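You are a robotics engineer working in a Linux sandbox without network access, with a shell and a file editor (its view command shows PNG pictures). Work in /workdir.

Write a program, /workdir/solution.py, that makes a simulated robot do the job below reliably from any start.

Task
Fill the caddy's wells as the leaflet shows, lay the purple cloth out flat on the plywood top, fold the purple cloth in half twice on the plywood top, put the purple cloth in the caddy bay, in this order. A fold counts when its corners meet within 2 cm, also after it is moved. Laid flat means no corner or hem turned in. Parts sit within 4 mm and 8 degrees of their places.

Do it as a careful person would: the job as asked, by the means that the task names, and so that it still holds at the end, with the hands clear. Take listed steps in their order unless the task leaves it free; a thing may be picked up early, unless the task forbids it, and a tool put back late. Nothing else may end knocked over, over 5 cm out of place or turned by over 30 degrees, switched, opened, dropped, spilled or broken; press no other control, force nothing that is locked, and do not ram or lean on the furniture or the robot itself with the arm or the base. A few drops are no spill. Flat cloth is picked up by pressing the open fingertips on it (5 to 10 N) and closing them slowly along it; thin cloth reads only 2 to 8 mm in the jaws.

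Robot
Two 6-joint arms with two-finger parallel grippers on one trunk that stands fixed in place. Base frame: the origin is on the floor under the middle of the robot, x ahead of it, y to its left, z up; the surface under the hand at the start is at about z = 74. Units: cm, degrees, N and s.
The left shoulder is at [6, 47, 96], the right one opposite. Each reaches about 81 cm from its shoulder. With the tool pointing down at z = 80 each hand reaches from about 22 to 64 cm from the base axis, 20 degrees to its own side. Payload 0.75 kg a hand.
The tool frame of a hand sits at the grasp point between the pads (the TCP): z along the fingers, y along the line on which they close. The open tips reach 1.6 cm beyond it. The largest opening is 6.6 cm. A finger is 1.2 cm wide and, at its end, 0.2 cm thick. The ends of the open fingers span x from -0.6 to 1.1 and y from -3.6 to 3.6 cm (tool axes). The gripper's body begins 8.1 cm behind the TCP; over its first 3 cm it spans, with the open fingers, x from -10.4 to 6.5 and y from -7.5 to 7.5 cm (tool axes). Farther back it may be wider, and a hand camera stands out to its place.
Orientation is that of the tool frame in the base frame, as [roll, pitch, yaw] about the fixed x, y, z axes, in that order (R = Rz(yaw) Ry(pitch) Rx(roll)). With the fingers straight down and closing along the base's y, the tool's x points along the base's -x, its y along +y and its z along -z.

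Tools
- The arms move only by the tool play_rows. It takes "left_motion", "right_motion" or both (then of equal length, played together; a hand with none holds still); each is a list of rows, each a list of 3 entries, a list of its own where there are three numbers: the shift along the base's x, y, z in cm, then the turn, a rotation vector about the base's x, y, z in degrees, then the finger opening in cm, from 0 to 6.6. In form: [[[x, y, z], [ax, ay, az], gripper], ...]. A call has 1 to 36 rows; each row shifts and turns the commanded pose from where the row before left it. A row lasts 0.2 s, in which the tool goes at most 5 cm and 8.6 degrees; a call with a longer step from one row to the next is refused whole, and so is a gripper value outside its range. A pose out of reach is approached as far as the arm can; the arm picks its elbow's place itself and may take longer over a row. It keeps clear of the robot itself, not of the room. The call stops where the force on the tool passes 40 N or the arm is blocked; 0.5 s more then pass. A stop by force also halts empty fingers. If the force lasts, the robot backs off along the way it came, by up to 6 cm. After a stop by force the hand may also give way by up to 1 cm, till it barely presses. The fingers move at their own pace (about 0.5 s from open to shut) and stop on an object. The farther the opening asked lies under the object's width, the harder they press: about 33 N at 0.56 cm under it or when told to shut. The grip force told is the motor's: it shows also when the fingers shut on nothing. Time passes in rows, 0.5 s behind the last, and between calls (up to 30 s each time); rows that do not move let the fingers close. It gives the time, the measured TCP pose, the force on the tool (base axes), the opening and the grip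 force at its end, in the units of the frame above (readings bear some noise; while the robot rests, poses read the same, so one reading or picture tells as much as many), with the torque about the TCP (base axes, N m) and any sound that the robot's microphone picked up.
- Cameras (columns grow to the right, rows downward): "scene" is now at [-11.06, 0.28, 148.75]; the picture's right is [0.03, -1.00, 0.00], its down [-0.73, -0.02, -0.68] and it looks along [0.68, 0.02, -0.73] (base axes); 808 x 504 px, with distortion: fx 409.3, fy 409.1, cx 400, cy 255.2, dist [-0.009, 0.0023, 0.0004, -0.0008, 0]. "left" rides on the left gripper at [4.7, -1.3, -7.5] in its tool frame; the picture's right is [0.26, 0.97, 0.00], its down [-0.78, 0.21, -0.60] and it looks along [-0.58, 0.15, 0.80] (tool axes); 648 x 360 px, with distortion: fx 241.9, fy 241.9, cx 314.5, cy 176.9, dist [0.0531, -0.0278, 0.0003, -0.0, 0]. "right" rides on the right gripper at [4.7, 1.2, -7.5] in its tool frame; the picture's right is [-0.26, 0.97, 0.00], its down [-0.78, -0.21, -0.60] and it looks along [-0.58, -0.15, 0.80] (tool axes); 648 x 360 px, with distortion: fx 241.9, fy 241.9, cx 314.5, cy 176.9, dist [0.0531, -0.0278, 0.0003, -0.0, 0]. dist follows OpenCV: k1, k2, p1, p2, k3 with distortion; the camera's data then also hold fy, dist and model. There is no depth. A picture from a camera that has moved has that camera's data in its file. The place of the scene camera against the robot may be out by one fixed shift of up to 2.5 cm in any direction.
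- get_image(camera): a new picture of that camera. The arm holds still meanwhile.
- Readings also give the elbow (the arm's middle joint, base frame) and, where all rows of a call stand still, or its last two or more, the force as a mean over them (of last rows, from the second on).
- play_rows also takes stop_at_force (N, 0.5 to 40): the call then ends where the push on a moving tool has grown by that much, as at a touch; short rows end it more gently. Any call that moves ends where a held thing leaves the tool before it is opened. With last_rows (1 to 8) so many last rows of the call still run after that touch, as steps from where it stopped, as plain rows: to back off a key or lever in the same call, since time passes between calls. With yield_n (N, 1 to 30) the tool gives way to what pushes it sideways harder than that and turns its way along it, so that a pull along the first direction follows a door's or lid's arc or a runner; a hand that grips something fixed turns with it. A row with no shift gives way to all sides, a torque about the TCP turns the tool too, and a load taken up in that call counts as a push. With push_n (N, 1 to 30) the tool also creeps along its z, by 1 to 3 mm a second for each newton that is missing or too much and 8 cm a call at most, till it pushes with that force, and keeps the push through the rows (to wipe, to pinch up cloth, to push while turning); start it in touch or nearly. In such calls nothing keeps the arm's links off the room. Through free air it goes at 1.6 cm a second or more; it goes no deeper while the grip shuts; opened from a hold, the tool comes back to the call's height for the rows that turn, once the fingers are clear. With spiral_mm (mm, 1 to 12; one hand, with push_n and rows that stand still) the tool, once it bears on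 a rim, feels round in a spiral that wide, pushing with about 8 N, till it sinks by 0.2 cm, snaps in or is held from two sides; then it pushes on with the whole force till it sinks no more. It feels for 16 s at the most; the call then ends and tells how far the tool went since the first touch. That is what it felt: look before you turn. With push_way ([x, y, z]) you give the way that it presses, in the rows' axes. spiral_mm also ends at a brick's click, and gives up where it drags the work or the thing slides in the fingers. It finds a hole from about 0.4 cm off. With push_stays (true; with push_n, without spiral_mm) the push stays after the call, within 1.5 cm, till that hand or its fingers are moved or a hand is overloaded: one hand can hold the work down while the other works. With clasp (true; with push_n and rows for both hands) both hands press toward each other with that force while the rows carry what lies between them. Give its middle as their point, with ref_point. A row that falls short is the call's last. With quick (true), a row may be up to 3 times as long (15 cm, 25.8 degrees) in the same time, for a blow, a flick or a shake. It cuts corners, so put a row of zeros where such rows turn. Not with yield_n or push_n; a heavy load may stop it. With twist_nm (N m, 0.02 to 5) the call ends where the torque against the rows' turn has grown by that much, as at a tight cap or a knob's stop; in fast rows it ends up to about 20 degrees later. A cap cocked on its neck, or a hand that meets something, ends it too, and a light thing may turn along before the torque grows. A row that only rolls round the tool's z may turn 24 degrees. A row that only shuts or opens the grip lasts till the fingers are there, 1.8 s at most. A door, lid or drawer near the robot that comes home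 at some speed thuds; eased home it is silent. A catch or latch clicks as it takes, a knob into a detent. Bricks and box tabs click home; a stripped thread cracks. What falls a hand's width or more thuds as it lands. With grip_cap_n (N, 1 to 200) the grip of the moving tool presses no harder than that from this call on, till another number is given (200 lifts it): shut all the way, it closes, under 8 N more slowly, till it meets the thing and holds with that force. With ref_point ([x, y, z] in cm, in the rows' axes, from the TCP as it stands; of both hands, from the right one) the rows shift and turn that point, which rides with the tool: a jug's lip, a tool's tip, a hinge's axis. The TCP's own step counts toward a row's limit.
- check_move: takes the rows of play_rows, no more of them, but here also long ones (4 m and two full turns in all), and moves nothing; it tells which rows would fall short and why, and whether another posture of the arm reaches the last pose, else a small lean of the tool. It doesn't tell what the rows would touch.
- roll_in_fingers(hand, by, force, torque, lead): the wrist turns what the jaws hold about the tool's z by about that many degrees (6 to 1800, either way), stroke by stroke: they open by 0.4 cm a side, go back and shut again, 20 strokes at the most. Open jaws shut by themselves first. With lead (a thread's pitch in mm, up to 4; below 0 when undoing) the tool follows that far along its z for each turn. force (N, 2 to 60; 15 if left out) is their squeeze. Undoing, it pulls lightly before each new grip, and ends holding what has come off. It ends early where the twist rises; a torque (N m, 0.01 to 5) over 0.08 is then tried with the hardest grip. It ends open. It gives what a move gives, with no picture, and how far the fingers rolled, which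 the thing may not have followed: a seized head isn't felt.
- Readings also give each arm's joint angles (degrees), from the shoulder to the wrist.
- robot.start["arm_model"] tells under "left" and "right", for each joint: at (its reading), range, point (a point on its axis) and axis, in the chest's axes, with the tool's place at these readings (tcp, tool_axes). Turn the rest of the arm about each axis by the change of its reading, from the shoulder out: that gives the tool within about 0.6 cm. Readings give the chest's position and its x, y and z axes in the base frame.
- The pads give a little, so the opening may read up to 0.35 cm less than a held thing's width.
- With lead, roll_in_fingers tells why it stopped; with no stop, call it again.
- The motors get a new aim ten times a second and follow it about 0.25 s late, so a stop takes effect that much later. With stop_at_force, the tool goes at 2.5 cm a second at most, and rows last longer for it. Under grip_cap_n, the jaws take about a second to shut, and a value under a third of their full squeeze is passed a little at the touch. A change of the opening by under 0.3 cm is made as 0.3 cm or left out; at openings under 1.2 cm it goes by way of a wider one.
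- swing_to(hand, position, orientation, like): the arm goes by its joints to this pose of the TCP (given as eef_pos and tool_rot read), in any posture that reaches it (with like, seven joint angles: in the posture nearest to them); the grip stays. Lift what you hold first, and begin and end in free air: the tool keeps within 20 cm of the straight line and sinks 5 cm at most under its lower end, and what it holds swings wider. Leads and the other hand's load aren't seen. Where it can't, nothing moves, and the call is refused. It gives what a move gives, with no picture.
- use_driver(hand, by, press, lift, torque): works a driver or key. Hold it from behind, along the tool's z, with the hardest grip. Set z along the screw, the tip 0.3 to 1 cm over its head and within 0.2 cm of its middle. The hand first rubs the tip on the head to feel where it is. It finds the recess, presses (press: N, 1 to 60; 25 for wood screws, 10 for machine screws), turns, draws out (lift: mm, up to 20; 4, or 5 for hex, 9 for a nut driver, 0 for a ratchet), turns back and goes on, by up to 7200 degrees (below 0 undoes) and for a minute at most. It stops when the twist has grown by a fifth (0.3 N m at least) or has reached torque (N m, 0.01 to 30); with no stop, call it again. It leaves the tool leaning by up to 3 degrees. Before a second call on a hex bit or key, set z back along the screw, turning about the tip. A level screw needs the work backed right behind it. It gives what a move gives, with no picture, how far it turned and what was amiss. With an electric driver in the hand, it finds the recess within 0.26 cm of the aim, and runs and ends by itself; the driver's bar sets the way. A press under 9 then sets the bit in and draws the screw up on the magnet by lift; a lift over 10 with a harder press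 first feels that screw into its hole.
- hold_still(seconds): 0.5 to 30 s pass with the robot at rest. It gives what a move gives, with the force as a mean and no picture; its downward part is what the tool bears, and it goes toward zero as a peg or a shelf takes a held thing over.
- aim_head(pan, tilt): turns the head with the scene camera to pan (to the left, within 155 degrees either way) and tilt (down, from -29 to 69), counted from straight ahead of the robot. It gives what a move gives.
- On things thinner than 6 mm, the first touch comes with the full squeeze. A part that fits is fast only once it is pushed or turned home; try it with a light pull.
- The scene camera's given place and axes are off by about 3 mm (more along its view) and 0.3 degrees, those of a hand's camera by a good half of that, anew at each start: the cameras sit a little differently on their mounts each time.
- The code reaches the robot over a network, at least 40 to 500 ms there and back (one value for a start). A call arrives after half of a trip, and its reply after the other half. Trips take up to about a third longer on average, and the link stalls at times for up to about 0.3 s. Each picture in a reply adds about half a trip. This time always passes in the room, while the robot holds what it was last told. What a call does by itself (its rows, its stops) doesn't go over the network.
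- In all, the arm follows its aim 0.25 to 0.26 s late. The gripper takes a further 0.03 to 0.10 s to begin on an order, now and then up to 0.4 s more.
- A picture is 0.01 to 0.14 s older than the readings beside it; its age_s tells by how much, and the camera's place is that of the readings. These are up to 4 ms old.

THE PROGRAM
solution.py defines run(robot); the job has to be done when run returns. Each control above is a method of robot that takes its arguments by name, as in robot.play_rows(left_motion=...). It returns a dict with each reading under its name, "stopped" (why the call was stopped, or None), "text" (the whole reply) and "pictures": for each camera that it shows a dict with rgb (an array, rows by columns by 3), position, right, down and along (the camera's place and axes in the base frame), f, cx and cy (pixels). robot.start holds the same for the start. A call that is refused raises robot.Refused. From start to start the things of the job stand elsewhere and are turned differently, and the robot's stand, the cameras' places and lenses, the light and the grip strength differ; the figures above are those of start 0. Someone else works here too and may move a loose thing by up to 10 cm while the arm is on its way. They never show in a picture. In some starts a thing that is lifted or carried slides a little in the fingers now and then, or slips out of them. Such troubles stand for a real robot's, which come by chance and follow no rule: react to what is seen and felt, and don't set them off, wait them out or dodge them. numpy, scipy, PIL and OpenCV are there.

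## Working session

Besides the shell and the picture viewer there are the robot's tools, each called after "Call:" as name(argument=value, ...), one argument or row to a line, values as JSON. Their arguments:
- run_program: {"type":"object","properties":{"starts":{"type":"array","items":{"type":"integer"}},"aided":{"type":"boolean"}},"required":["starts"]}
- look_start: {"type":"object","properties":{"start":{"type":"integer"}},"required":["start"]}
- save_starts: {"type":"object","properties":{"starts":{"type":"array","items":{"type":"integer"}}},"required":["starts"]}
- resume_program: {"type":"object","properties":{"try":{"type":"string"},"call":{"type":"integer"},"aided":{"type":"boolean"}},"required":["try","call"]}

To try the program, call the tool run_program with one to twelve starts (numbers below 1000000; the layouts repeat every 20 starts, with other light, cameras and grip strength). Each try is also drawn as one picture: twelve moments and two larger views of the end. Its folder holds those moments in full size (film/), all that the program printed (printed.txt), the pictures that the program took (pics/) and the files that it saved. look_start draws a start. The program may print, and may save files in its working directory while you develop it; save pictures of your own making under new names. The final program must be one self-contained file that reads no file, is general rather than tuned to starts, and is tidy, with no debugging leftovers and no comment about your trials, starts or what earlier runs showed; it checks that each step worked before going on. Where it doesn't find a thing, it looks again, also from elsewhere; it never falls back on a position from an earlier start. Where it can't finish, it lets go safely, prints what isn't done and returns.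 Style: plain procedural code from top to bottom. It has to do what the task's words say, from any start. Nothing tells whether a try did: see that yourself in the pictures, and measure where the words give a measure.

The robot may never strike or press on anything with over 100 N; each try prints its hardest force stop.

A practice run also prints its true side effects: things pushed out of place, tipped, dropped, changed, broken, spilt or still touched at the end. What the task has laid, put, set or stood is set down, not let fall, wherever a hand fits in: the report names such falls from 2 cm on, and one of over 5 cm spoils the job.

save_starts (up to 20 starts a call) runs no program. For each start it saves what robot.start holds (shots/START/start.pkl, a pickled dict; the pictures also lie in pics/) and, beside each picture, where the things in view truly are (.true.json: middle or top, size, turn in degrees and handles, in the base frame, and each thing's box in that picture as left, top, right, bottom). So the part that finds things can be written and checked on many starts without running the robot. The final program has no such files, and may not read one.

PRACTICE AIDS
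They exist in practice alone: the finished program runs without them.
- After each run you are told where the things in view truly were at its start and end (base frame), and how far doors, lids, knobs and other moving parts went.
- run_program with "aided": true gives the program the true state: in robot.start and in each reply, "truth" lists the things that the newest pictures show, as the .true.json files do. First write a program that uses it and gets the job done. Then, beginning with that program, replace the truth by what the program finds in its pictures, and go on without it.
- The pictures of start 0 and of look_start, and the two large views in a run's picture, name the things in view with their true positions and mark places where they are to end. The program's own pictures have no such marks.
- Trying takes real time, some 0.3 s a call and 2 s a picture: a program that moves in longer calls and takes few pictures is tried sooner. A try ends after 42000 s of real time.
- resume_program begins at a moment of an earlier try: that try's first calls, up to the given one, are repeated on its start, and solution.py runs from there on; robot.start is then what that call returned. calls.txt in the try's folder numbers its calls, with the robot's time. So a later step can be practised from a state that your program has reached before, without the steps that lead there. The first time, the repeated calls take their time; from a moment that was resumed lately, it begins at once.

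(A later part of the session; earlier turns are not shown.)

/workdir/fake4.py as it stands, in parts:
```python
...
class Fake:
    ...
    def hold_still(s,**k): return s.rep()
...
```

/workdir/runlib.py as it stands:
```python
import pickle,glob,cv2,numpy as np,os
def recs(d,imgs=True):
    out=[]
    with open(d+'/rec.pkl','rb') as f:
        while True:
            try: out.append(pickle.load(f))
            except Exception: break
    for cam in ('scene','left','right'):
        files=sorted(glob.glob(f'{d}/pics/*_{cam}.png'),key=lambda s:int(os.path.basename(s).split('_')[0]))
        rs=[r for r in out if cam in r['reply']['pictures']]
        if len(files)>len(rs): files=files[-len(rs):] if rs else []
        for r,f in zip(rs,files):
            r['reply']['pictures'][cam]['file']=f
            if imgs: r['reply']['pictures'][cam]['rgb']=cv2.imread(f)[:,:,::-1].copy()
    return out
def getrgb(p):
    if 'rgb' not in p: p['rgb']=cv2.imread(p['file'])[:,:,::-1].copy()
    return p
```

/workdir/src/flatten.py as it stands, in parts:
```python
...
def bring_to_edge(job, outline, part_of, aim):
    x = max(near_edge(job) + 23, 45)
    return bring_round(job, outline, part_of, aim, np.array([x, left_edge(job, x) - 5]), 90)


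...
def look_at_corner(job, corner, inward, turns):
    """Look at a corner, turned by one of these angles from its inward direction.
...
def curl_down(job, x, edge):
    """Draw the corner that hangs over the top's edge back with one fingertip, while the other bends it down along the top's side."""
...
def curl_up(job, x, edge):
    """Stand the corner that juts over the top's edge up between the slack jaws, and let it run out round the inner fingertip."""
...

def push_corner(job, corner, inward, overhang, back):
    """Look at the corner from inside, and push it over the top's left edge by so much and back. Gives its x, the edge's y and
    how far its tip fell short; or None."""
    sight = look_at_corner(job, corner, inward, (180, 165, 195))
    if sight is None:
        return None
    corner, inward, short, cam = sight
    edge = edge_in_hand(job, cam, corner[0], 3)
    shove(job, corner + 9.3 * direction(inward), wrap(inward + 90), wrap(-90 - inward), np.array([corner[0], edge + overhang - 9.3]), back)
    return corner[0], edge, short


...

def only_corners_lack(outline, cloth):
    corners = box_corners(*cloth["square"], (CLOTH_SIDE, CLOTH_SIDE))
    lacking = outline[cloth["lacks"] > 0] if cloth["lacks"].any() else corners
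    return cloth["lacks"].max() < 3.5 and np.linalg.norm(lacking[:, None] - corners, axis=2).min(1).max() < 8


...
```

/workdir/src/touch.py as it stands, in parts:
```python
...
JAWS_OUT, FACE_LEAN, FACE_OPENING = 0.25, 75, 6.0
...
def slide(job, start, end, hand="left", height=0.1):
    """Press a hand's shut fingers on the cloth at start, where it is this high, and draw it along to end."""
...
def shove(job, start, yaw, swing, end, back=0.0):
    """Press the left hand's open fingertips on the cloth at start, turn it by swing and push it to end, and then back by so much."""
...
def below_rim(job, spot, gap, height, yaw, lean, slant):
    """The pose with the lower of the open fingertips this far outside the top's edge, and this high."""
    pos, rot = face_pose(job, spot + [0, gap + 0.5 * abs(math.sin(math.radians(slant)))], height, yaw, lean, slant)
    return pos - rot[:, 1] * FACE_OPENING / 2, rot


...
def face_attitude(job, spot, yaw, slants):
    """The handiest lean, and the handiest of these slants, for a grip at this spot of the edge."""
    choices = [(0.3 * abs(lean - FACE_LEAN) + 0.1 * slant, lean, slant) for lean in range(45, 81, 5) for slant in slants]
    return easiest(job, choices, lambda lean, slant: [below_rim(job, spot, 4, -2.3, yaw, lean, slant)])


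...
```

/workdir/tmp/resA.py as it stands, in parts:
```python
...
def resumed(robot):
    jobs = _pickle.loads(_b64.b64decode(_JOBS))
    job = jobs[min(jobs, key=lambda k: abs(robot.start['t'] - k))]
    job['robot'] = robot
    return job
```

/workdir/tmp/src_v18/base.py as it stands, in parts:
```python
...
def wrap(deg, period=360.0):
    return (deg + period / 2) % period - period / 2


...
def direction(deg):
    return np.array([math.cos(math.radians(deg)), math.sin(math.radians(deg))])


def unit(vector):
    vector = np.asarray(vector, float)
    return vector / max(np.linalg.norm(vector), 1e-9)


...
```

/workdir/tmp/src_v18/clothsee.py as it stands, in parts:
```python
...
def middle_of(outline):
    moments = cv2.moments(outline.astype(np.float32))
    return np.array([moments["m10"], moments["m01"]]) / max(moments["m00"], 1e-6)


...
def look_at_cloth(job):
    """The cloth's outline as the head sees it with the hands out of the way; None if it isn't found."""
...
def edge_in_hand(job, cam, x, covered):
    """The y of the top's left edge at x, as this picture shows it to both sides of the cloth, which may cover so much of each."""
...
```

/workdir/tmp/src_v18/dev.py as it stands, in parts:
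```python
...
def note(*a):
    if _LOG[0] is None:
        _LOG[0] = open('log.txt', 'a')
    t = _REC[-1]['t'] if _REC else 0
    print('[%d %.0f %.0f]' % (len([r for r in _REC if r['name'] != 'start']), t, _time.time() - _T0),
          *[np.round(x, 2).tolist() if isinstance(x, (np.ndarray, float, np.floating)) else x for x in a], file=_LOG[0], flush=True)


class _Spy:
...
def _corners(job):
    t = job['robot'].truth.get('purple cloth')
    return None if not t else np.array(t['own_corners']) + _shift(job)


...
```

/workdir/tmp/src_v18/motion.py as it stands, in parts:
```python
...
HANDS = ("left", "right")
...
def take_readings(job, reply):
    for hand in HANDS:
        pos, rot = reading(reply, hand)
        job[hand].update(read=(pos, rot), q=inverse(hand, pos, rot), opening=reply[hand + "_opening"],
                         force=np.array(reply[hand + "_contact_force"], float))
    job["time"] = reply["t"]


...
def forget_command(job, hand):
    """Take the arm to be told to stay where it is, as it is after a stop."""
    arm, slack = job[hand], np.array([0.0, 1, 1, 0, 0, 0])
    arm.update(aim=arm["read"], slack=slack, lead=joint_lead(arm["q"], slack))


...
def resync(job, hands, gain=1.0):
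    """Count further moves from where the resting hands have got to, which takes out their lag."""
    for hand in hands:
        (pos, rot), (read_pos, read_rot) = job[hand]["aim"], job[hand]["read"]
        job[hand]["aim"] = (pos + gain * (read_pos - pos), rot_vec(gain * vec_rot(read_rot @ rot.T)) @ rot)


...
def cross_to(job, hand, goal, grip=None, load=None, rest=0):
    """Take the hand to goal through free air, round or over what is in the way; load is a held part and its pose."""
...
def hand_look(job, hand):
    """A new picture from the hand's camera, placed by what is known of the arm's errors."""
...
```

```bash
cd /workdir && for s in 154 155 157 158; do echo "== $s"; grep -E "corner |true [A-D]|SURVEY|GAPS (survey|flat|fold1|fold2|end)|FLAPS (hang 1|laid 1)|FAULT [0-9-]|lay \[" runs/045_start$s/log.txt | cut -c1-210 | tail -42; done
```

```text
== 154
[382 829 1043] corner [56.94, 39.57] -141.04 short 0.23 view 75.0 True
[382 829 1043]    true A off 0.06 high 0.0 [0.0, -0.06]
[384 836 1047] corner [24.74, 13.59] 38.4 short 0.1 view 45.0 True
[384 836 1047]    true C off 0.62 high -0.1 [0.2, -0.58]
[392 855 1067] corner [27.01, 53.21] -46.81 short 0.64 view -45.0 True
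[392 855 1067]    true D off 1.12 high 0.0 [-0.17, -1.1]
[394 858 1069] corner [55.76, 52.74] -138.83 short 0.21 view 60.0 True
[394 858 1069]    true A off 0.18 high 0.0 [0.18, -0.03]
[396 865 1074] corner [24.98, 25.16] 40.57 short 0.09 view 45.0 True
[396 865 1074]    true C off 0.57 high -0.1 [0.16, -0.55]
[398 868 1076] corner [54.14, 23.08] 132.16 short 0.22 view -75.0 True
[398 868 1076]    true B off 0.11 high 0.0 [0.11, 0.03]
[426 932 1158] corner [47.97, 58.86] -88.64 short 0.49 view 45.0 True
[426 932 1158]    true D off 0.62 high 0.0 [-0.43, -0.45]
[428 935 1160] corner [27.68, 37.43] 1.88 short 0.13 view -90.0 True
[428 935 1160]    true C off 0.32 high 0.0 [0.26, 0.18]
[430 940 1163] corner [49.24, 17.14] 92.0 short 0.3 view -90.0 True
[430 940 1163]    true B off 0.17 high 0.0 [0.0, 0.17]
[438 960 1183] corner [57.75, 17.88] 148.41 short 0.14 view 90.0 True
[438 960 1183]    true A off 0.12 high 0.0 [0.1, -0.07]
[446 978 1201] corner [54.58, 40.45] -133.13 short 0.48 view 75.0 True
[446 978 1201]    true D off 0.78 high 0.0 [-0.74, 0.26]
[448 982 1203] corner [25.14, 39.62] -41.2 short 0.12 view -75.0 True
[448 982 1203]    true C off 0.41 high 0.0 [0.4, 0.09]
[478 1052 1296] corner [50.54, 58.23] -92.51 short 0.32 view 45.0 True
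[478 1052 1296]    true D off 0.24 high 0.0 [-0.1, -0.22]
[480 1056 1298] corner [28.93, 38.0] -1.5 short 0.13 view -90.0 True
[480 1056 1298]    true C off 0.30 high 0.0 [0.21, 0.21]
[482 1060 1301] corner [48.92, 16.42] 87.36 short 0.41 view -90.0 True
[482 1060 1301]    true B off 0.37 high 0.1 [0.23, 0.29]
[504 1116 1359] SURVEY [120.82, 99.1, 101.83, 101.59] [29.76, 29.78]
[504 1116 1359] GAPS survey [29.4, 29.1, 29.6, 29.5, 41.8, 41.4] [[56.5, 11.5, 74.1], [27.1, 11.2, 74.1], [26.6, 40.7, 74.1], [55.7, 41.1, 74.1]] top 75.0
[534 1193 1447] SURVEY [100.6, 104.65, 99.19, 125.87] [29.33, 29.88]
[534 1193 1447] GAPS survey [29.0, 28.6, 29.4, 28.9, 41.7, 40.3] [[26.3, 11.2, 74.1], [26.2, 40.2, 74.1], [55.1, 41.4, 74.1], [55.7, 12.8, 74.1]] top 75.1
[534 1193 1447] GAPS flat [29.0, 28.6, 29.4, 28.9, 41.7, 40.3] [[26.3, 11.2, 74.1], [26.2, 40.2, 74.1], [55.1, 41.4, 74.1], [55.7, 12.8, 74.1]] top 75.1
[548 1230 1501] FLAPS hang 1 left tip [51.9, 40.9, 89.0] hold 0.22 B[-1.3, 1.1, 1.6] C[-1.2, 0.5, 1.4] top 90.3
[548 1230 1501] FLAPS hang 1 right tip [51.3, 14.8, 88.5] hold 0.2 A[-0.5, -2.0, 0.8] D[4.1, -0.9, 5.4] top 90.3
[549 1234 1513] FLAPS laid 1 left tip [29.3, 41.0, 75.0] hold 0.24 B[13.0, 0.9, 0.0] C[13.6, 0.5, 0.1] top 76.5
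[549 1234 1513] FLAPS laid 1 right tip [29.2, 15.1, 75.4] hold 0.22 A[12.6, -2.9, 0.0] D[9.9, -2.4, 0.2] top 76.5
[554 1248 1526] GAPS fold1 [29.7, 29.1, 2.6, 0.7, 29.3, 29.5] [[41.8, 12.2, 74.1], [42.2, 41.9, 74.1], [42.8, 41.5, 74.2], [39.2, 12.6, 74.3]] top 76.4
[583 1300 1607] GAPS fold2 [1.3, 2.3, 2.7, 0.7, 0.6, 1.9] [[43.2, 43.1, 74.1], [42.2, 43.1, 74.9], [42.8, 42.9, 74.5], [40.5, 42.8, 74.2]] top 77.7
[631 1400 1799] GAPS end [2.0, 3.2, 2.5, 1.0, 1.1, 3.7] [[33.8, 4.7, 74.5], [33.1, 2.9, 75.0], [33.2, 3.9, 74.9], [36.3, 4.7, 74.5]] top 77.8
== 155
[258 498 500] lay [-1.0, 0.0] [47.0, 45.0] [43, 4, 39, 17, 10]
[268 523 558] lay [1.0, 0.0] [47.0, 45.0] [35, 12, 47, 9, 2]
[277 545 599] lay [-1.0, 0.0] [47.0, 45.0] [47, 4, 39, 17, 10]
[334 695 810] corner [30.9, 42.12] -40.82 short 0.14 view -45.0 True
[334 695 810]    true C off 0.45 high 0.0 [-0.33, 0.31]
[336 698 813] corner [32.76, 13.07] 47.96 short 0.18 view -90.0 True
[336 698 813]    true B off 0.04 high 0.0 [0.01, -0.04]
[344 717 837] corner [49.1, 29.8] -126.61 short 2.5 view 60.0 True
[344 717 837]    true D off 5.42 high 0.0 [-3.33, -4.27]
[344 717 837] FAULT 48.0 []
[352 734 861] corner [47.45, 53.34] -102.72 short 3.05 view 165.0 True
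[352 734 861]    true D off 6.42 high 0.0 [-1.98, -6.11]
[366 759 911] CURLING outer [47.85, 0.77, -0.37] force [9.9, 8.0, 2.6] corner [-0.18, -0.16, -0.4] edge err 0.26
[368 762 918] CURLING outer [47.59, -0.39, -1.43] force [11.7, 5.0, -8.3] corner [0.69, -0.26, -0.1] edge err 0.26
[383 797 959] corner [46.51, 37.97] -105.93 short 0.45 view 45.0 True
[383 797 959]    true D off 0.54 high 0.0 [-0.53, -0.04]
[385 800 962] corner [20.09, 24.96] -18.14 short 0.21 view -90.0 True
[385 800 962]    true C off 0.12 high 0.0 [-0.11, -0.03]
[387 804 965] corner [33.35, -1.43] 70.72 short 0.26 view -90.0 True
[387 804 965]    true B off 0.16 high 0.0 [0.03, 0.16]
[403 846 1008] SURVEY [106.39, 104.42, 100.05, 114.61] [29.67, 29.81]
[403 846 1008] GAPS survey [29.1, 29.2, 29.4, 29.3, 41.4, 41.3] [[52.0, 0.0, 74.1], [23.0, -1.9, 74.1], [20.9, 27.3, 74.1], [50.0, 29.3, 74.1]] top 75.0
[403 846 1008] GAPS flat [29.1, 29.2, 29.4, 29.3, 41.4, 41.3] [[52.0, 0.0, 74.1], [23.0, -1.9, 74.1], [20.9, 27.3, 74.1], [50.0, 29.3, 74.1]] top 75.0
[413 880 1069] FLAPS hang 1 left tip [51.4, 28.1, 89.6] hold 0.22 C[-2.2, 2.3, 2.0] D[-2.0, 0.5, 3.2] top 90.7
[413 880 1069] FLAPS hang 1 right tip [50.6, 1.0, 87.4] hold 0.25 A[1.8, 0.1, 0.5] B[1.6, 0.9, 0.6] top 90.7
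[414 884 1083] FLAPS laid 1 left tip [28.8, 28.4, 75.1] hold 0.22 C[12.6, 1.6, 0.1] D[11.6, -0.1, 0.1] top 76.1
[414 884 1083] FLAPS laid 1 right tip [28.5, 1.1, 74.5] hold 0.25 A[13.3, -1.0, 0.1] B[13.4, -0.9, 0.0] top 76.1
[419 896 1097] GAPS fold1 [0.2, 2.0, 28.0, 29.4, 29.6, 27.8] [[42.1, 0.3, 74.2], [42.2, 0.5, 74.1], [41.4, 29.9, 74.2], [40.3, 28.2, 74.2]] top 75.4
[448 952 1186] GAPS fold2 [0.3, 2.3, 1.8, 2.5, 2.2, 2.0] [[41.8, 32.5, 74.3], [41.9, 32.7, 74.1], [41.6, 31.4, 76.2], [40.5, 33.2, 75.4]] top 76.2
[495 1048 1414] GAPS end [0.3, 2.5, 2.6, 2.0, 1.9, 2.6] [[24.4, -7.5, 74.7], [24.3, -7.8, 74.6], [24.2, -7.7, 76.6], [26.1, -9.2, 75.8]] top 76.6
== 157
[237 489 470] lay [1.0, 0.0] [52.0, 49.0] [26, 15, 46, 2, 2]
[246 519 542] lay [-1.0, 0.0] [52.0, 49.0] [49, 7, 32, 20, 12]
[255 544 586] lay [1.0, 0.0] [52.0, 49.0] [22, 15, 46, 2, 2]
[294 666 805] lay [1.0, 0.0] [52.0, 49.0] [42, 15, 46, 2, 2]
[303 701 890] lay [-1.0, 0.0] [52.0, 49.0] [49, 7, 32, 20, 12]
[312 730 960] lay [1.0, 0.0] [52.0, 49.0] [28, 15, 46, 2, 2]
[354 857 1175] lay [-1.0, 0.0] [52.0, 49.0] [46, 7, 32, 20, 12]
[363 882 1219] lay [1.0, 0.0] [52.0, 49.0] [19, 15, 46, 2, 2]
[372 906 1266] lay [-1.0, 0.0] [52.0, 49.0] [49, 7, 32, 20, 12]
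[477 1186 1639] corner [55.27, 59.93] -95.95 short 1.18 view 60.0 True
[477 1186 1639]    true B off 1.83 high 0.0 [-1.43, -1.15]
[477 1186 1639] FAULT 85.0 []
[479 1191 1643] corner [55.34, 60.33] -96.26 short 1.31 view 165.0 True
[479 1191 1643]    true B off 2.15 high 0.0 [-1.49, -1.55]
[493 1218 1684] CURLING outer [55.6, 0.95, -0.48] force [15.2, 9.9, 1.2] corner [-1.06, -0.5, -3.5] edge err 0.3
[495 1222 1691] CURLING outer [55.84, 0.33, -1.56] force [1.2, 1.9, 7.3] corner [-0.99, -0.2, -1.3] edge err 0.3
[504 1242 1714] corner [55.32, 60.16] -90.9 short 0.73 view 45.0 True
[504 1242 1714]    true B off 1.32 high 0.0 [-1.07, -0.78]
[506 1245 1716] corner [34.24, 39.48] -0.35 short 0.1 view -90.0 True
[506 1245 1716]    true A off 0.42 high 0.2 [-0.3, -0.3]
[508 1250 1719] corner [54.83, 17.61] 90.34 short 0.66 view -90.0 True
[508 1250 1719]    true D off 0.67 high 0.8 [-0.48, 0.47]
[524 1299 1762] SURVEY [113.65, 100.53, 94.09, 91.68] [29.37, 29.92]
[524 1299 1762] GAPS survey [28.5, 28.9, 28.9, 29.4, 40.8, 41.0] [[30.1, 30.6, 74.4], [58.5, 33.3, 74.1], [61.1, 4.0, 74.8], [32.3, 1.8, 74.8]] top 75.2
[524 1299 1762] GAPS flat [28.5, 28.9, 28.9, 29.4, 40.8, 41.0] [[30.1, 30.6, 74.4], [58.5, 33.3, 74.1], [61.1, 4.0, 74.8], [32.3, 1.8, 74.8]] top 75.2
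[535 1340 1829] FLAPS hang 1 left tip [54.7, 32.6, 89.1] hold 0.2 A[-2.6, 0.7, 1.7] B[-1.8, -0.7, 3.0] top 90.1
[535 1340 1829] FLAPS hang 1 right tip [54.3, 5.8, 88.1] hold 0.23 C[1.6, -1.0, 0.7] D[-0.8, -1.3, 0.8] top 90.1
[536 1344 1842] FLAPS laid 1 left tip [32.3, 32.7, 75.1] hold 0.2 A[12.5, 0.8, 0.0] B[12.7, 0.6, 0.0] top 76.1
[536 1344 1842] FLAPS laid 1 right tip [32.0, 6.0, 75.0] hold 0.23 C[12.9, -2.4, 0.6] D[12.6, -2.4, 0.0] top 76.1
[541 1362 1870] GAPS fold1 [0.3, 0.7, 29.8, 29.5, 29.7, 29.6] [[44.7, 33.5, 74.1], [44.9, 33.3, 74.1], [44.8, 3.8, 74.7], [44.5, 3.7, 74.1]] top 75.6
[571 1427 1957] GAPS fold2 [1.4, 0.5, 3.1, 2.4, 2.6, 2.7] [[45.5, 35.4, 77.2], [44.8, 36.3, 76.4], [45.8, 35.1, 74.6], [45.6, 35.1, 74.1]] top 77.2
[619 1532 2183] GAPS end [1.4, 0.4, 3.4, 2.9, 3.1, 3.0] [[38.0, -4.8, 77.6], [38.8, -5.5, 76.7], [38.0, -3.5, 74.8], [38.2, -3.5, 74.5]] top 77.6
== 158
[195 323 332] lay [1.0, 0.0] [47.5, 51.0] [44, 11, 47, 13, 2]
[220 388 432] corner [26.19, 33.8] -50.55 short 0.15 view -60.0 True
[220 388 432]    true A off 0.31 high 0.0 [0.26, 0.17]
[222 390 435] corner [55.25, 30.44] -143.48 short 0.02 view 60.0 True
[222 390 435]    true D off 0.22 high 0.2 [0.21, -0.07]
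[224 394 438] corner [24.71, 4.87] 41.41 short 0.84 view -90.0 True
[224 394 438]    true B off 2.09 high 0.5 [-1.55, 1.4]
[234 418 461] SURVEY [104.13, 97.5, 92.8, 87.26] [29.6, 29.64]
[234 418 461] GAPS survey [29.1, 29.5, 29.2, 29.3, 41.5, 41.3] [[25.1, 34.2, 74.1], [25.1, 5.1, 74.7], [54.4, 4.8, 74.3], [54.3, 34.3, 74.1]] top 74.9
[234 418 461] GAPS flat [29.1, 29.5, 29.2, 29.3, 41.5, 41.3] [[25.1, 34.2, 74.1], [25.1, 5.1, 74.7], [54.4, 4.8, 74.3], [54.3, 34.3, 74.1]] top 74.9
[246 449 512] FLAPS hang 1 left tip [51.5, 34.3, 89.0] hold 0.2 A[-1.2, 1.2, 1.5] D[-1.1, 1.1, 1.4] top 90.2
[246 449 512] FLAPS hang 1 right tip [51.3, 7.6, 88.7] hold 0.22 B[-3.9, -0.1, 1.9] C[1.4, -1.4, 1.4] top 90.2
[247 453 526] FLAPS laid 1 left tip [28.8, 34.3, 75.0] hold 0.2 A[12.9, 1.5, 0.0] D[13.5, 1.2, 0.1] top 76.1
[247 453 526] FLAPS laid 1 right tip [28.6, 7.8, 75.2] hold 0.22 B[11.5, -0.2, 0.0] C[13.3, -1.9, 0.2] top 76.1
[252 466 542] GAPS fold1 [28.3, 29.5, 0.6, 2.5, 29.9, 27.9] [[41.9, 35.8, 74.1], [40.2, 7.6, 74.1], [42.0, 5.9, 74.3], [42.4, 35.4, 74.2]] top 75.3
[288 531 652] GAPS fold2 [3.1, 1.1, 0.5, 2.4, 1.3, 3.2] [[41.7, 37.1, 74.7], [40.5, 39.9, 74.1], [42.2, 38.2, 74.1], [42.2, 37.2, 74.5]] top 75.9
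[335 624 882] GAPS end [2.3, 0.3, 0.4, 2.4, 0.5, 2.5] [[28.9, -2.3, 75.2], [30.6, -3.6, 74.5], [28.8, -2.0, 74.8], [28.9, -1.9, 75.1]] top 75.9
```

```bash
cd /workdir && cat t98.py | head -40; cat t86.py; cat jobat.py
```

```text
# t98.py run:corner ... : that corner in every picture from the flat state till after fold 1 (zoomed)
import re,ast,glob,sys,numpy as np,cv2
from runlib import *
import devlib
G=devlib.build(True)
rows=[]
for a in sys.argv[1:]:
    d,name=a.split(':');d='runs/'+d;R=recs(d,False);L=open(d+'/log.txt').read().split('\n')
    k0=[int(l[1:].split()[0]) for l in L if 'GAPS flat' in l][0];k1=[int(l[1:].split()[0]) for l in L if 'GAPS shoved' in l][0]
    ims=[]
    for k in range(k0-13,k1+9):
        for h,p in R[k]['reply']['pictures'].items():
            T=[t for t in R[k]['reply'].get('truth') or [] if t['name']=='purple cloth']
            if not T or 'file' not in p: continue
            cam=G['camera_of'](getrgb(p));pt=np.array(T[0]['own_corners']['ABCD'.index(name)])
            px=G['project'](cam,pt[None])[0];far=(pt-cam['pos'])@cam['axes'][2]
            if far<3 or not(0<px[0]<cam['rgb'].shape[1] and 0<px[1]<cam['rgb'].shape[0]): continue
            w=int(np.clip(cam['f'] if np.isscalar(cam['f']) else cam['f'][0],1,999)*16/far)
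            im=cv2.getRectSubPix(cam['rgb'][:,:,::-1].astype(np.uint8).copy(),(w,w),(float(px[0]),float(px[1])))
            im=cv2.resize(im,(190,190),interpolation=cv2.INTER_CUBIC);im=np.clip(im*(200/np.percentile(im.mean(2),95)),0,255).astype(np.uint8)
            cv2.putText(im,'%s %d %s z%.1f'%(d[-3:],k,h[0],pt[2]-74.1),(3,14),0,.5,(0,255,255),1);ims.append(im)
    rows.append(ims[:7]+[np.zeros_like(ims[0])]*(7-len(ims[:7])))
cv2.imwrite('tmp/a.png',np.vstack([np.hstack(r) for r in rows]))
# t86.py scale cols cam run:rec,... : whole pictures (last picture of that camera at or before the record)
import sys,cv2,numpy as np
from runlib import *
ims=[];sc=float(sys.argv[1]);cols=int(sys.argv[2]);cam=sys.argv[3]
for a in sys.argv[4:]:
    d,ks=a.split(':'); R=recs('runs/'+d,False)
    for k in map(int,ks.split(',')):
        while cam not in R[k]['reply']['pictures']: k-=1
        im=cv2.imread(R[k]['reply']['pictures'][cam]['file'])
        im=cv2.resize(im,None,fx=sc,fy=sc,interpolation=cv2.INTER_CUBIC); im=np.clip(im*(190/np.percentile(im.mean(2),90)),0,255).astype(np.uint8)
        cv2.putText(im,'%s %d'%(d[-3:],k),(3,14),0,.5,(0,255,255),1); ims.append(im)
ims+=[np.zeros_like(ims[0])]*(-len(ims)%cols)
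cv2.imwrite('tmp/a.png',np.vstack([np.hstack(ims[i:i+cols]) for i in range(0,len(ims),cols)]))
# jobat.py run:recindex ... -> tmp/res.py with the job as it was after that record; prints the call number to resume from
import sys,os,pickle,base64,numpy as np,traceback
from runlib import *
class Stop(BaseException): pass
def job_at(d,n):
    R=recs('/workdir/runs/'+d,False);G={}
    exec(compile(open('/workdir/runs/%s/solution.py'%d).read(),'s.py','exec'),G)
    def give(r):
        for p in r['reply']['pictures'].values():
            if 'file' in p: getrgb(p)
        return r['reply']
    class Rb:
        class Refused(Exception): pass
        k=0
        def __getattr__(s,name):
            def call(**a):
                s.k+=1
                if s.k>n: raise Stop()
                assert R[s.k]['name']==name,(s.k,name,R[s.k]['name'])
                return give(R[s.k])
            return call
    rb=Rb();rb.start=give(R[0]);here=os.getcwd();os.chdir('/tmp')
    if os.path.exists('log.txt'): os.remove('log.txt')
    found={}
    def tracer(frame,event,arg):
        if event=='return' and frame.f_code.co_name in('new_job','resumed'): found['job']=arg
    sys.setprofile(tracer)
    try: G['run'](rb)
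    except Stop: pass
    finally: sys.setprofile(None);os.chdir(here)
    job=found['job'];truth=job.pop('robot').truth
    calls=len(open('/workdir/runs/%s/calls.txt'%d).read().strip().split('\n'))
    return job,truth,calls-(len(R)-1)+n
if __name__=='__main__':
    out={}
    for a in sys.argv[1:]:
        d,n=a.split(':');job,truth,call=job_at(d,int(n))
        out[job['time']]=job;print(d,'resume at call',call,job['time'],truth['purple cloth']['own_corners'])
    open('tmp/res.py','w').write('''
import base64 as _b64
_JOBS = %r


def resumed(robot):
    jobs = _pickle.loads(_b64.b64decode(_JOBS))
    job = jobs[min(jobs, key=lambda k: abs(robot.start['t'] - k))]
    job['robot'] = robot
    return job
'''%base64.b64encode(pickle.dumps(out)).decode())
```

```bash
cd /workdir && python3 - <<'EOF'
import re
s=open('src/flatten.py').read()
old=s[s.index('def push_corner('):s.index('def only_corners_lack')]
new='''def push_corner(job, outline, aim, overhang, back):
    """Bring the corner that points toward aim to the top's left edge, and push it over by so much and back.

    Gives its x, the edge's y and how far its tip fell short as seen from inside; or None."""
    brought = outline is not None and bring_to_edge(job, outline, corner_of, aim)
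    sight = brought and look_at_corner(job, brought[1], brought[0] + 180, (180, 165, 195))
    if not sight:
        return None
    corner, inward, short, cam = sight
    edge = edge_in_hand(job, cam, corner[0], 3)
    shove(job, corner + 9.3 * direction(inward), wrap(inward + 90), wrap(-90 - inward), np.array([corner[0], edge + overhang - 9.3]), back)
    return corner[0], edge, short


def draw_back(job, far):
    """Draw the cloth so far off the top's left edge by its opposite corner."""
    outline = look_at_cloth(job)
    if outline is not None:
        corner = outline[np.argmin(outline[:, 1])]
        start = corner + 4 * unit(middle_of(outline) - corner)
        slide(job, start, start - [0, far])


def dress_corner(job, outline, aim, humped=False):
    """Take the crease out of the corner that points toward aim by bending it back at the top's left edge. Gives whether it got there.

    Bending it down opens any corner out. One that was turned under, which looks short from inside too, is then bent up."""
    pushed = push_corner(job, outline, aim, 7.0, 2.3)
    if pushed is None:
        return False
    curl_down(job, *pushed[:2])
    draw_back(job, 12)
    pushed = (humped or pushed[2] > 0.55) and push_corner(job, look_at_cloth(job), 90, 3.3, 0)
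    if pushed:
        curl_up(job, *pushed[:2])
        draw_back(job, 8)
    return True


'''
s=s.replace(old,new)
open('src/flatten.py','w').write(s)
EOF
cat > exp_u2.py <<'EOF'


DEV_LIMIT = 3000


def _state(job, tag):
    c = _corners(job)
    note('STATE', tag, 'sides', np.linalg.norm(c - np.roll(c, -1, 0), axis=1).round(1), 'diag', np.linalg.norm(c[:2, :2] - c[2:, :2], axis=1).round(1), 'z', (c[:, 2] - 74.1).round(1))


def _profile(job, x, edge, tag):
    spot = np.array([x, edge])
    lean, slant = face_attitude(job, spot, 0, (0, 10, 20))
    cross_to(job, 'left', below_rim(job, spot, 7, 1.0, 0, lean, slant), FACE_OPENING, rest=2)
    resync(job, ['left'])
    hand_look(job, 'left')
    c = _corners(job)
    k = np.argmax(c[:, 1])
    note('PROFILE', tag, 'ABCD'[k], c[k] - [x, edge, 74.1], 'diag', np.linalg.norm(c[k] - c[(k + 2) % 4]), 'opposite', c[(k + 2) % 4] - [x, edge, 74.1])


def run(robot):
    global DEV_LIMIT
    robot = _Spy(robot)
    first = robot.hold_still(seconds=0.5)
    job = resumed(robot)
    take_readings(job, first)
    for hand in HANDS:
        forget_command(job, hand)
    job['v'] = dict(lean=10, gap=0.5)
    outline = look_at_cloth(job)
    _state(job, 'before')
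    pushed = push_corner(job, outline, 90, 7.0, 2.3)
    curl_down(job, *pushed[:2])
    draw_back(job, 12)
    pushed = push_corner(job, look_at_cloth(job), 90, 3.3, 0)
    _state(job, 'opened')
    _profile(job, *pushed[:2], 'opened')
    for lean in (40, 10):
        job['v']['lean'] = lean
        curl_up(job, *pushed[:2])
        _profile(job, *pushed[:2], 'lean %d' % lean)
        draw_back(job, 8)
        pushed = push_corner(job, look_at_cloth(job), 90, 3.3, 0)
        _state(job, 'lean %d' % lean)
        _profile(job, *pushed[:2], 'again')
    for k in range(2):
        draw_back(job, 8)
        pushed = push_corner(job, look_at_cloth(job), 0, 3.3, 0)
        if not pushed: return
        _profile(job, *pushed[:2], 'other')
EOF
./mk.sh tmp/resA.py exp_u2.py
```

```text
3295 solution.py
```

Call:
resume_program(
  try="045_start155",
  call=350,
  aided=true,
)

```text
start 155: the program ran to its end; ended at 1100 s after 186 calls; force stops 0; side effects: none; picture: runs/048_start155/film.png
truly, at the start (base frame, cm): wax tin middle [23.5, -53.4, 76.4], turned 83.0 degrees; pocket lube can middle [28.8, -39.9, 79.6], turned -173.0 degrees; tyre sealant bottle middle [49.7, -50.3, 78.6], turned 140.0 degrees; chrome polish bottle middle [44.2, -39.8, 78.9], turned -99.0 degrees; visor spray bottle middle [51.2, -35.8, 79.0], turned 10.0 degrees; touch-up paint bottle middle [27.0, -30.3, 77.4], turned -88.0 degrees; spare bulb case middle [55.4, -43.7, 76.9], turned -121.0 degrees; purple cloth middle [36.0, 13.9, 76.1], its own corners [[31.0, 13.5, 74.1], [34.5, 4.4, 74.1], [29.8, 14.0, 76.4], [45.8, 21.8, 74.1]], 19% lying open; plywood top top [51.0, -5.0, 74.0], turned -90.0 degrees; caddy bay top [29.6, -15.0, 74.4], turned -90.0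 degrees; care kit caddy middle [36.0, -15.0, 75.5], turned -90.0 degrees; leaflet middle [71.9, -16.2, 87.3], turned -87.0 degrees
truly, at the end (base frame, cm): wax tin middle [48.9, -8.6, 76.8], turned -131.0 degrees; pocket lube can middle [49.3, -15.7, 80.0], turned -162.0 degrees; tyre sealant bottle middle [49.3, -22.2, 79.0], turned -91.0 degrees; chrome polish bottle middle [42.6, -8.1, 79.3], turned -90.0 degrees; visor spray bottle middle [42.9, -14.0, 79.4], turned -65.0 degrees; touch-up paint bottle middle [42.9, -18.7, 77.8], turned -43.0 degrees; spare bulb case middle [42.8, -23.1, 77.3], turned -90.0 degrees; purple cloth middle [49.2, 42.2, 74.1], its own corners [[28.7, 43.9, 74.1], [50.8, 61.6, 72.1], [69.8, 40.7, 74.1], [47.7, 21.8, 74.1]], 100% lying open; plywood top top [51.0, -5.0, 74.0], turned -90.0 degrees; caddy bay top [29.7, -14.9, 74.4], turned -90.0 degrees
```

```bash
cd /workdir && grep -E "STATE|PROFILE|FLAPS|STOPPED|CURLING|corner |true [A-D]|shoved" runs/048_start155/log.txt | cut -c1-230; K=$(grep PROFILE runs/048_start155/log.txt | sed 's/^\[\([0-9]*\) .*/\1/' | paste -sd,); python3 t86.py 0.75 3 left 048_start155:$K
```

```text
[3 733 3] STATE before sides [29.0, 29.4, 24.8, 25.6] diag [41.4, 35.0] z [0.0, 0.0, 0.0, 0.0]
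[5 737 8] corner [47.51, 53.37] -102.93 short 3.1 view 165.0 True
[5 737 8]    true D off 6.47 high 0.0 [-2.04, -6.14]
[9 748 34] shoved [-0.72, 0.75, 0.0] [-0.61, 0.18] [0.72, -2.29, -0.45]
[11 748 36] FLAPS over left tip [48.3, 58.8, 74.6] hold 4.06 A[17.1, -16.5, 0.0] B[-7.0, -32.2, 0.0] C[-23.1, -7.6, 0.0] D[-0.5, 2.0, -0.3] top 74.9
[19 763 57] CURLING outer [47.86, 0.77, -0.38] force [10.1, 7.8, 4.3] corner [-0.19, -0.16, -0.7] edge err 0.26
[21 766 63] CURLING outer [48.05, 0.34, -1.47] force [7.8, 6.4, 7.9] corner [0.32, -0.16, -1.0] edge err 0.26
[32 789 86] corner [47.79, 56.78] -97.22 short 0.14 view 165.0 True
[32 789 86]    true D off 0.35 high 0.0 [-0.31, -0.15]
[36 798 101] shoved [-0.7, 0.9, 0.0] [-0.39, -0.06] [0.42, -2.43, -0.41]
[37 800 104] STATE opened sides [29.0, 29.4, 28.3, 27.9] diag [41.4, 39.5] z [0.0, 0.0, 0.0, -2.4]
[39 805 106] PROFILE opened D [0.99, 0.84, -2.4] diag 39.6 opposite [-4.81, -38.26, 0.0]
[46 812 111] FLAPS open left tip [47.8, 60.0, 73.8] hold 5.96 A[18.4, -20.2, 0.0] B[-4.8, -37.6, 0.0] C[-22.5, -14.1, 0.0] D[1.0, 1.5, -2.4] top 74.8
[49 816 117] FLAPS shut left tip [47.8, 60.9, 74.5] hold 0.42 A[18.4, -20.9, 0.0] B[-4.8, -38.3, 0.0] C[-22.5, -14.7, 0.0] D[0.9, 1.0, -0.4] top 74.8
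[52 818 122] FLAPS stood left tip [47.7, 60.9, 74.7] hold 0.42 A[18.5, -20.9, 0.0] B[-4.7, -38.3, 0.0] C[-22.4, -14.7, 0.0] D[1.1, 1.2, 0.2] top 75.6
[55 821 128] FLAPS run out left tip [47.7, 65.6, 74.7] hold 0.42 A[18.6, -21.2, 0.0] B[-4.4, -38.9, 0.0] C[-22.4, -15.4, 0.0] D[0.9, 1.2, 0.2] top 75.5
[58 826 135] PROFILE lean 40 D [0.69, -0.36, -6.4] diag 34.49 opposite [-4.41, -33.86, 0.0]
[68 847 152] corner [48.0, 61.08] -94.73 short 0.26 view 165.0 True
[68 847 152]    true D off 0.47 high 0.0 [-0.32, -0.35]
[72 855 166] shoved [-0.58, 0.93, 0.0] [-0.46, -0.05] [0.18, -2.23, -0.43]
[73 857 169] STATE lean 40 sides [29.0, 29.5, 28.8, 28.8] diag [41.3, 40.7] z [0.0, 0.0, 0.0, -1.7]
[75 862 172] PROFILE again D [0.78, 1.84, -1.7] diag 40.71 opposite [-3.92, -38.56, 0.0]
[81 868 177] FLAPS open left tip [47.9, 59.8, 73.8] hold 5.96 A[18.9, -19.9, 0.0] B[-3.8, -37.9, 0.0] C[-22.1, -14.8, 0.0] D[0.9, 2.5, -1.7] top 74.8
[84 872 182] FLAPS shut left tip [48.0, 60.6, 74.8] hold 0.42 A[18.8, -20.6, 0.0] B[-3.9, -38.5, 0.0] C[-22.2, -15.3, 0.0] D[1.2, 2.0, 0.0] top 75.1
[87 875 189] FLAPS stood left tip [48.0, 60.7, 74.8] hold 0.42 A[18.8, -20.7, 0.0] B[-3.9, -38.6, 0.0] C[-22.2, -15.4, 0.0] D[1.2, 1.3, 2.3] top 76.4
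[90 878 196] FLAPS run out left tip [47.9, 65.3, 74.8] hold 0.42 A[19.1, -20.7, 0.0] B[-3.5, -38.8, 0.0] C[-22.0, -15.8, 0.0] D[1.2, 1.3, 2.2] top 76.3
[93 883 204] PROFILE lean 10 D [0.78, 0.14, -7.0] diag 34.6 opposite [-3.62, -33.46, 0.0]
[109 918 237] corner [46.43, 55.38] -89.48 short 0.4 view 165.0 True
[109 918 237]    true D off 0.57 high 0.0 [-0.36, -0.45]
[113 930 250] shoved [-1.05, 1.1, 0.0] [-0.32, -0.34] [-0.22, -2.53, -0.43]
[114 932 253] STATE lean 10 sides [28.9, 29.4, 28.5, 28.3] diag [41.3, 39.9] z [0.0, 0.0, 0.0, -2.5]
[116 937 256] PROFILE again D [-0.06, 1.74, -2.5] diag 39.99 opposite [-1.16, -38.16, 0.0]
[144 1000 323] corner [46.56, 55.16] -93.58 short 0.6 view 165.0 True
[144 1000 323]    true A off 0.65 high 0.0 [-0.19, -0.63]
[148 1008 334] shoved [-0.65, 0.9, 0.0] [-0.48, -0.04] [0.38, -2.42, 0.04]
[151 1016 339] PROFILE other A [0.21, 2.74, -0.3] diag 41.14 opposite [-1.59, -38.36, 0.1]
[179 1080 406] corner [49.33, 51.93] -96.15 short 0.69 view 165.0 True
[179 1080 406]    true B off 0.76 high 0.0 [-0.46, -0.6]
[183 1093 426] shoved [-0.74, 0.85, 0.0] [-0.53, 0.06] [-0.18, -2.31, -0.37]
[186 1100 433] PROFILE other B [0.54, 1.24, -2.0] diag 39.97 opposite [-2.56, -38.56, 0.0]
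```

View /workdir/tmp/a.png

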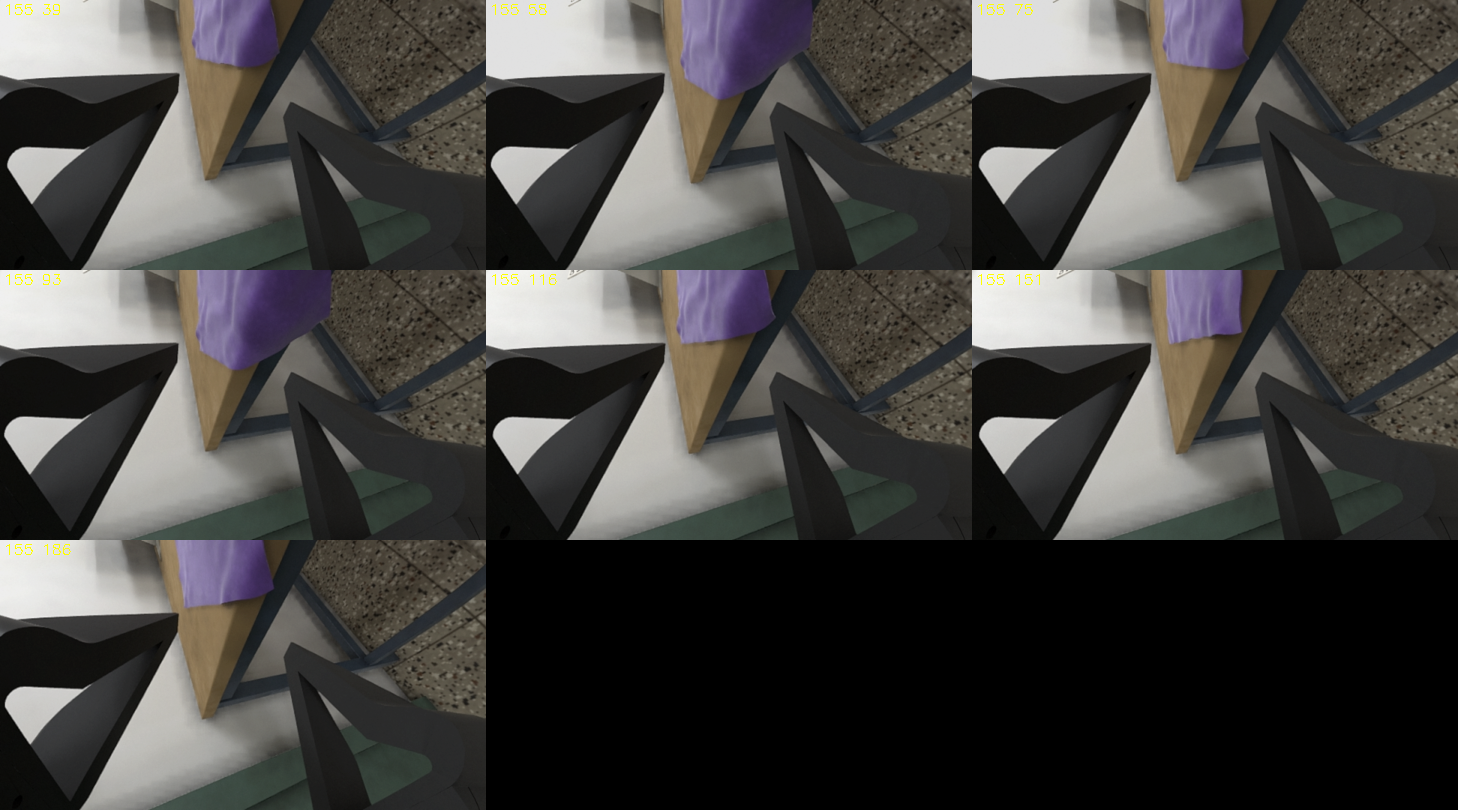

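```bash
cd /workdir && cat > t104.py <<'EOF'
# t104.py batch... : every corner of every first fold: row, history, hang and final shortfall
import re,ast,glob,sys,numpy as np
for b in sys.argv[1:]:
  for d in sorted(glob.glob('runs/%s_start*'%b)):
    L=open(d+'/log.txt').read().split('\n')
    hist={c:'' for c in 'ABCD'};flat=None;hang={};laid={};last=None;surv=None
    for i,l in enumerate(L):
        if re.search(r'\] lay \[',l): hist={c:h[-12:]+'|' for c,h in hist.items()}
        m=re.search(r'corner \[.*short ([\d.]+) view (-?[\d.]+)',l)
        if m:
            t=re.search(r'true (\w) off ([\d.]+) high (-?[\d.]+)',L[i+1])
            if t:
                inside=abs(float(m[2]))>150
                last=t[1]
                hist[t[1]]+=(' <%.1f/%.1f z%.1f>' if inside else ' %.1f/%.1f z%.1f')%(float(m[1]),float(t[2]),float(t[3]))
        if 'GAPS flat' in l: flat=np.array(ast.literal_eval(re.search(r'(\[\[.*\]\])',l)[1]));hang={};laid={}
        for tag,D in(('hang 1',hang),('laid 1',laid)):
            if 'FLAPS '+tag in l:
                for c,v in re.findall(r' ([A-D])(\[[^\]]*\])',l): D[c]=(np.array(ast.literal_eval(v)),'left' in l)
        if 'GAPS fold1' in l and len(hang)==4 and len(laid)==4:
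            mid=flat.mean(0)
            for k,c in enumerate('ABCD'):
                o=[x for x in 'ABCD' if x!=c and hang[x][1]==hang[c][1]][0]
                dh=hang[c][0]-hang[o][0];dl=laid[c][0]-laid[o][0];sg=1 if hang[c][1] else -1
                short=(-dl[0]-dl[1]*sg)/2**.5
                if short>0.9 or '<' in hist[c] or flat[k,2]>74.55:
                    print(d[5:],c,'near' if flat[k,0]<mid[0] else 'far ','L' if hang[c][1] else 'R','z%.1f'%(flat[k,2]-74.1),'hang dx %+.1f dz %+.1f'%(dh[0],dh[2]),'SHORT %+.1f'%short,'**' if short>1.5 else '  ',hist[c][-95:])
EOF
python3 t104.py 041 044 045 046 047
```

```text
041_start103 A far  L z1.4 hang dx +1.4 dz -0.3 SHORT -0.6    0.5/0.7 z1.2> 1.7/0.4 z1.4 <0.3/0.7 z1.3> 1.0/0.1 z1.2 1.3/0.9 z1.5 <0.2/1.9 z1.6> 0.8/0.9 z1.3
041_start103 B near L z0.0 hang dx -1.4 dz +0.3 SHORT +0.6    |||||||| 2.9/4.1 z1.7 <2.3/4.6 z1.7> 0.2/1.1 z0.0 0.3/0.3 z0.0 0.5/0.3 z0.0
041_start107 B near R z0.2 hang dx -4.0 dz +0.1 SHORT +1.0    |||||| 0.5/0.4 z0.3
041_start115 D near L z0.0 hang dx -0.2 dz +0.8 SHORT +2.2 ** ||| 0.5/0.8 z0.0
044_start140 B near L z0.0 hang dx +0.6 dz +0.7 SHORT +1.9 ** | 1.2/1.8 z0.0 <1.4/2.2 z0.0> 0.4/0.3 z0.0
044_start141 D near L z1.0 hang dx -1.1 dz +0.9 SHORT +0.7    ||| 1.4/1.8 z0.9 <0.8/1.8 z0.9> 0.9/1.1 z1.0 0.7/1.1 z1.0
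044_start141 D far  R z1.1 hang dx +2.1 dz +0.6 SHORT +0.8    .1 z1.0|||||| 0.6/0.5 z1.1
044_start141 B far  L z0.6 hang dx +2.8 dz +0.3 SHORT -0.3    3/0.1 z0.0||| 0.2/0.6 z0.6
044_start142 A far  L z0.6 hang dx +0.3 dz +0.4 SHORT -0.6    0.1/0.2 z0.0| 0.1/0.5 z0.8 0.0/0.5 z0.6 0.1/0.6 z0.6 0.2/0.6 z0.5
044_start142 D far  R z1.0 hang dx +3.0 dz +1.6 SHORT +0.4    0.4/0.9 z1.3| 1.0/0.8 z1.0 0.8/1.1 z1.0 1.0/1.1 z1.0
044_start143 B far  L z0.0 hang dx +0.0 dz +0.3 SHORT +0.0    || 1.7/3.1 z0.0 <0.6/1.2 z0.0> 0.1/0.5 z0.0
044_start145 A near L z0.8 hang dx -1.4 dz +0.0 SHORT +0.4    || 0.2/0.5 z0.8 0.3/0.7 z0.8
044_start145 B near R z0.0 hang dx -0.7 dz +0.4 SHORT +1.6 ** || 0.4/0.2 z0.0
044_start145 D far  L z0.2 hang dx +1.4 dz +0.0 SHORT -0.4    || 1.0/0.6 z1.3 <0.1/1.0 z0.9> 0.4/0.4 z0.5
044_start148 B far  L z0.0 hang dx +0.1 dz +0.1 SHORT -0.3    || 1.3/0.9 z1.7 <0.1/1.6 z1.7> 0.1/0.1 z0.0
044_start149 A far  L z0.5 hang dx +0.4 dz -0.2 SHORT -0.7    | 0.5/0.3 z0.4
044_start150 A far  L z1.2 hang dx +1.9 dz -0.1 SHORT -0.4    | 0.7/0.5 z1.2
045_start154 D far  R z0.0 hang dx +4.6 dz +4.6 SHORT +2.3 ** .2 <1.3/1.8 z0.0> 0.4/0.7 z0.0 0.4/0.6 z0.0 0.6/1.1 z0.0 0.5/0.6 z0.0 0.5/0.8 z0.0 0.3/0.2 z0.0
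045_start155 D far  L z0.0 hang dx +0.2 dz +1.2 SHORT +1.9 ** ||| 2.5/5.4 z0.0 <3.0/6.4 z0.0> 0.5/0.5 z0.0
045_start156 C near R z0.6 hang dx -1.1 dz -0.8 SHORT -0.1    |||| 0.3/2.5 z0.0 0.1/0.9 z0.5
045_start157 B far  L z0.0 hang dx +0.8 dz +1.3 SHORT +0.0    ||||||||| 1.2/1.8 z0.0 <1.3/2.1 z0.0> 0.7/1.3 z0.0
045_start157 C far  R z0.7 hang dx +2.4 dz -0.1 SHORT -0.2    |||||||||
045_start157 D near R z0.7 hang dx -2.4 dz +0.1 SHORT +0.2    ||||||||| 0.7/0.7 z0.8
045_start158 B near R z0.6 hang dx -5.3 dz +0.5 SHORT +2.5 ** | 0.8/2.1 z0.5
045_start159 A near L z0.5 hang dx -0.8 dz -0.3 SHORT +0.1    || 0.2/0.2 z0.5
045_start160 A near R z0.5 hang dx -0.9 dz -0.8 SHORT -0.6    |||||| 0.8/0.5 z0.8 0.3/0.4 z0.6
045_start160 B far  R z0.0 hang dx +0.9 dz +0.8 SHORT +0.6    |||||| 0.8/0.7 z0.0 1.0/1.2 z0.0 <1.1/1.1 z0.0> 0.2/0.1 z0.0
045_start160 D near L z0.6 hang dx -2.8 dz +0.6 SHORT +0.2    |||||| 0.2/0.6 z0.8 0.2/0.5 z0.8 0.2/0.7 z0.8 0.2/0.8 z0.9
045_start162 D far  L z0.7 hang dx +0.8 dz +0.0 SHORT -0.1    || 1.7/1.5 z1.6 <0.3/1.9 z1.6> 0.7/0.8 z0.7
045_start163 B near L z0.5 hang dx -0.3 dz +0.3 SHORT +0.4    ||| 0.1/1.1 z0.6
046_start140 B far  R z0.0 hang dx +0.2 dz +1.1 SHORT +0.1     <1.4/2.2 z0.0> 0.2/0.1 z0.0
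047_start155 D far  L z0.0 hang dx +0.1 dz +0.4 SHORT +0.1     <3.2/6.5 z0.0> 0.2/0.3 z0.0
```

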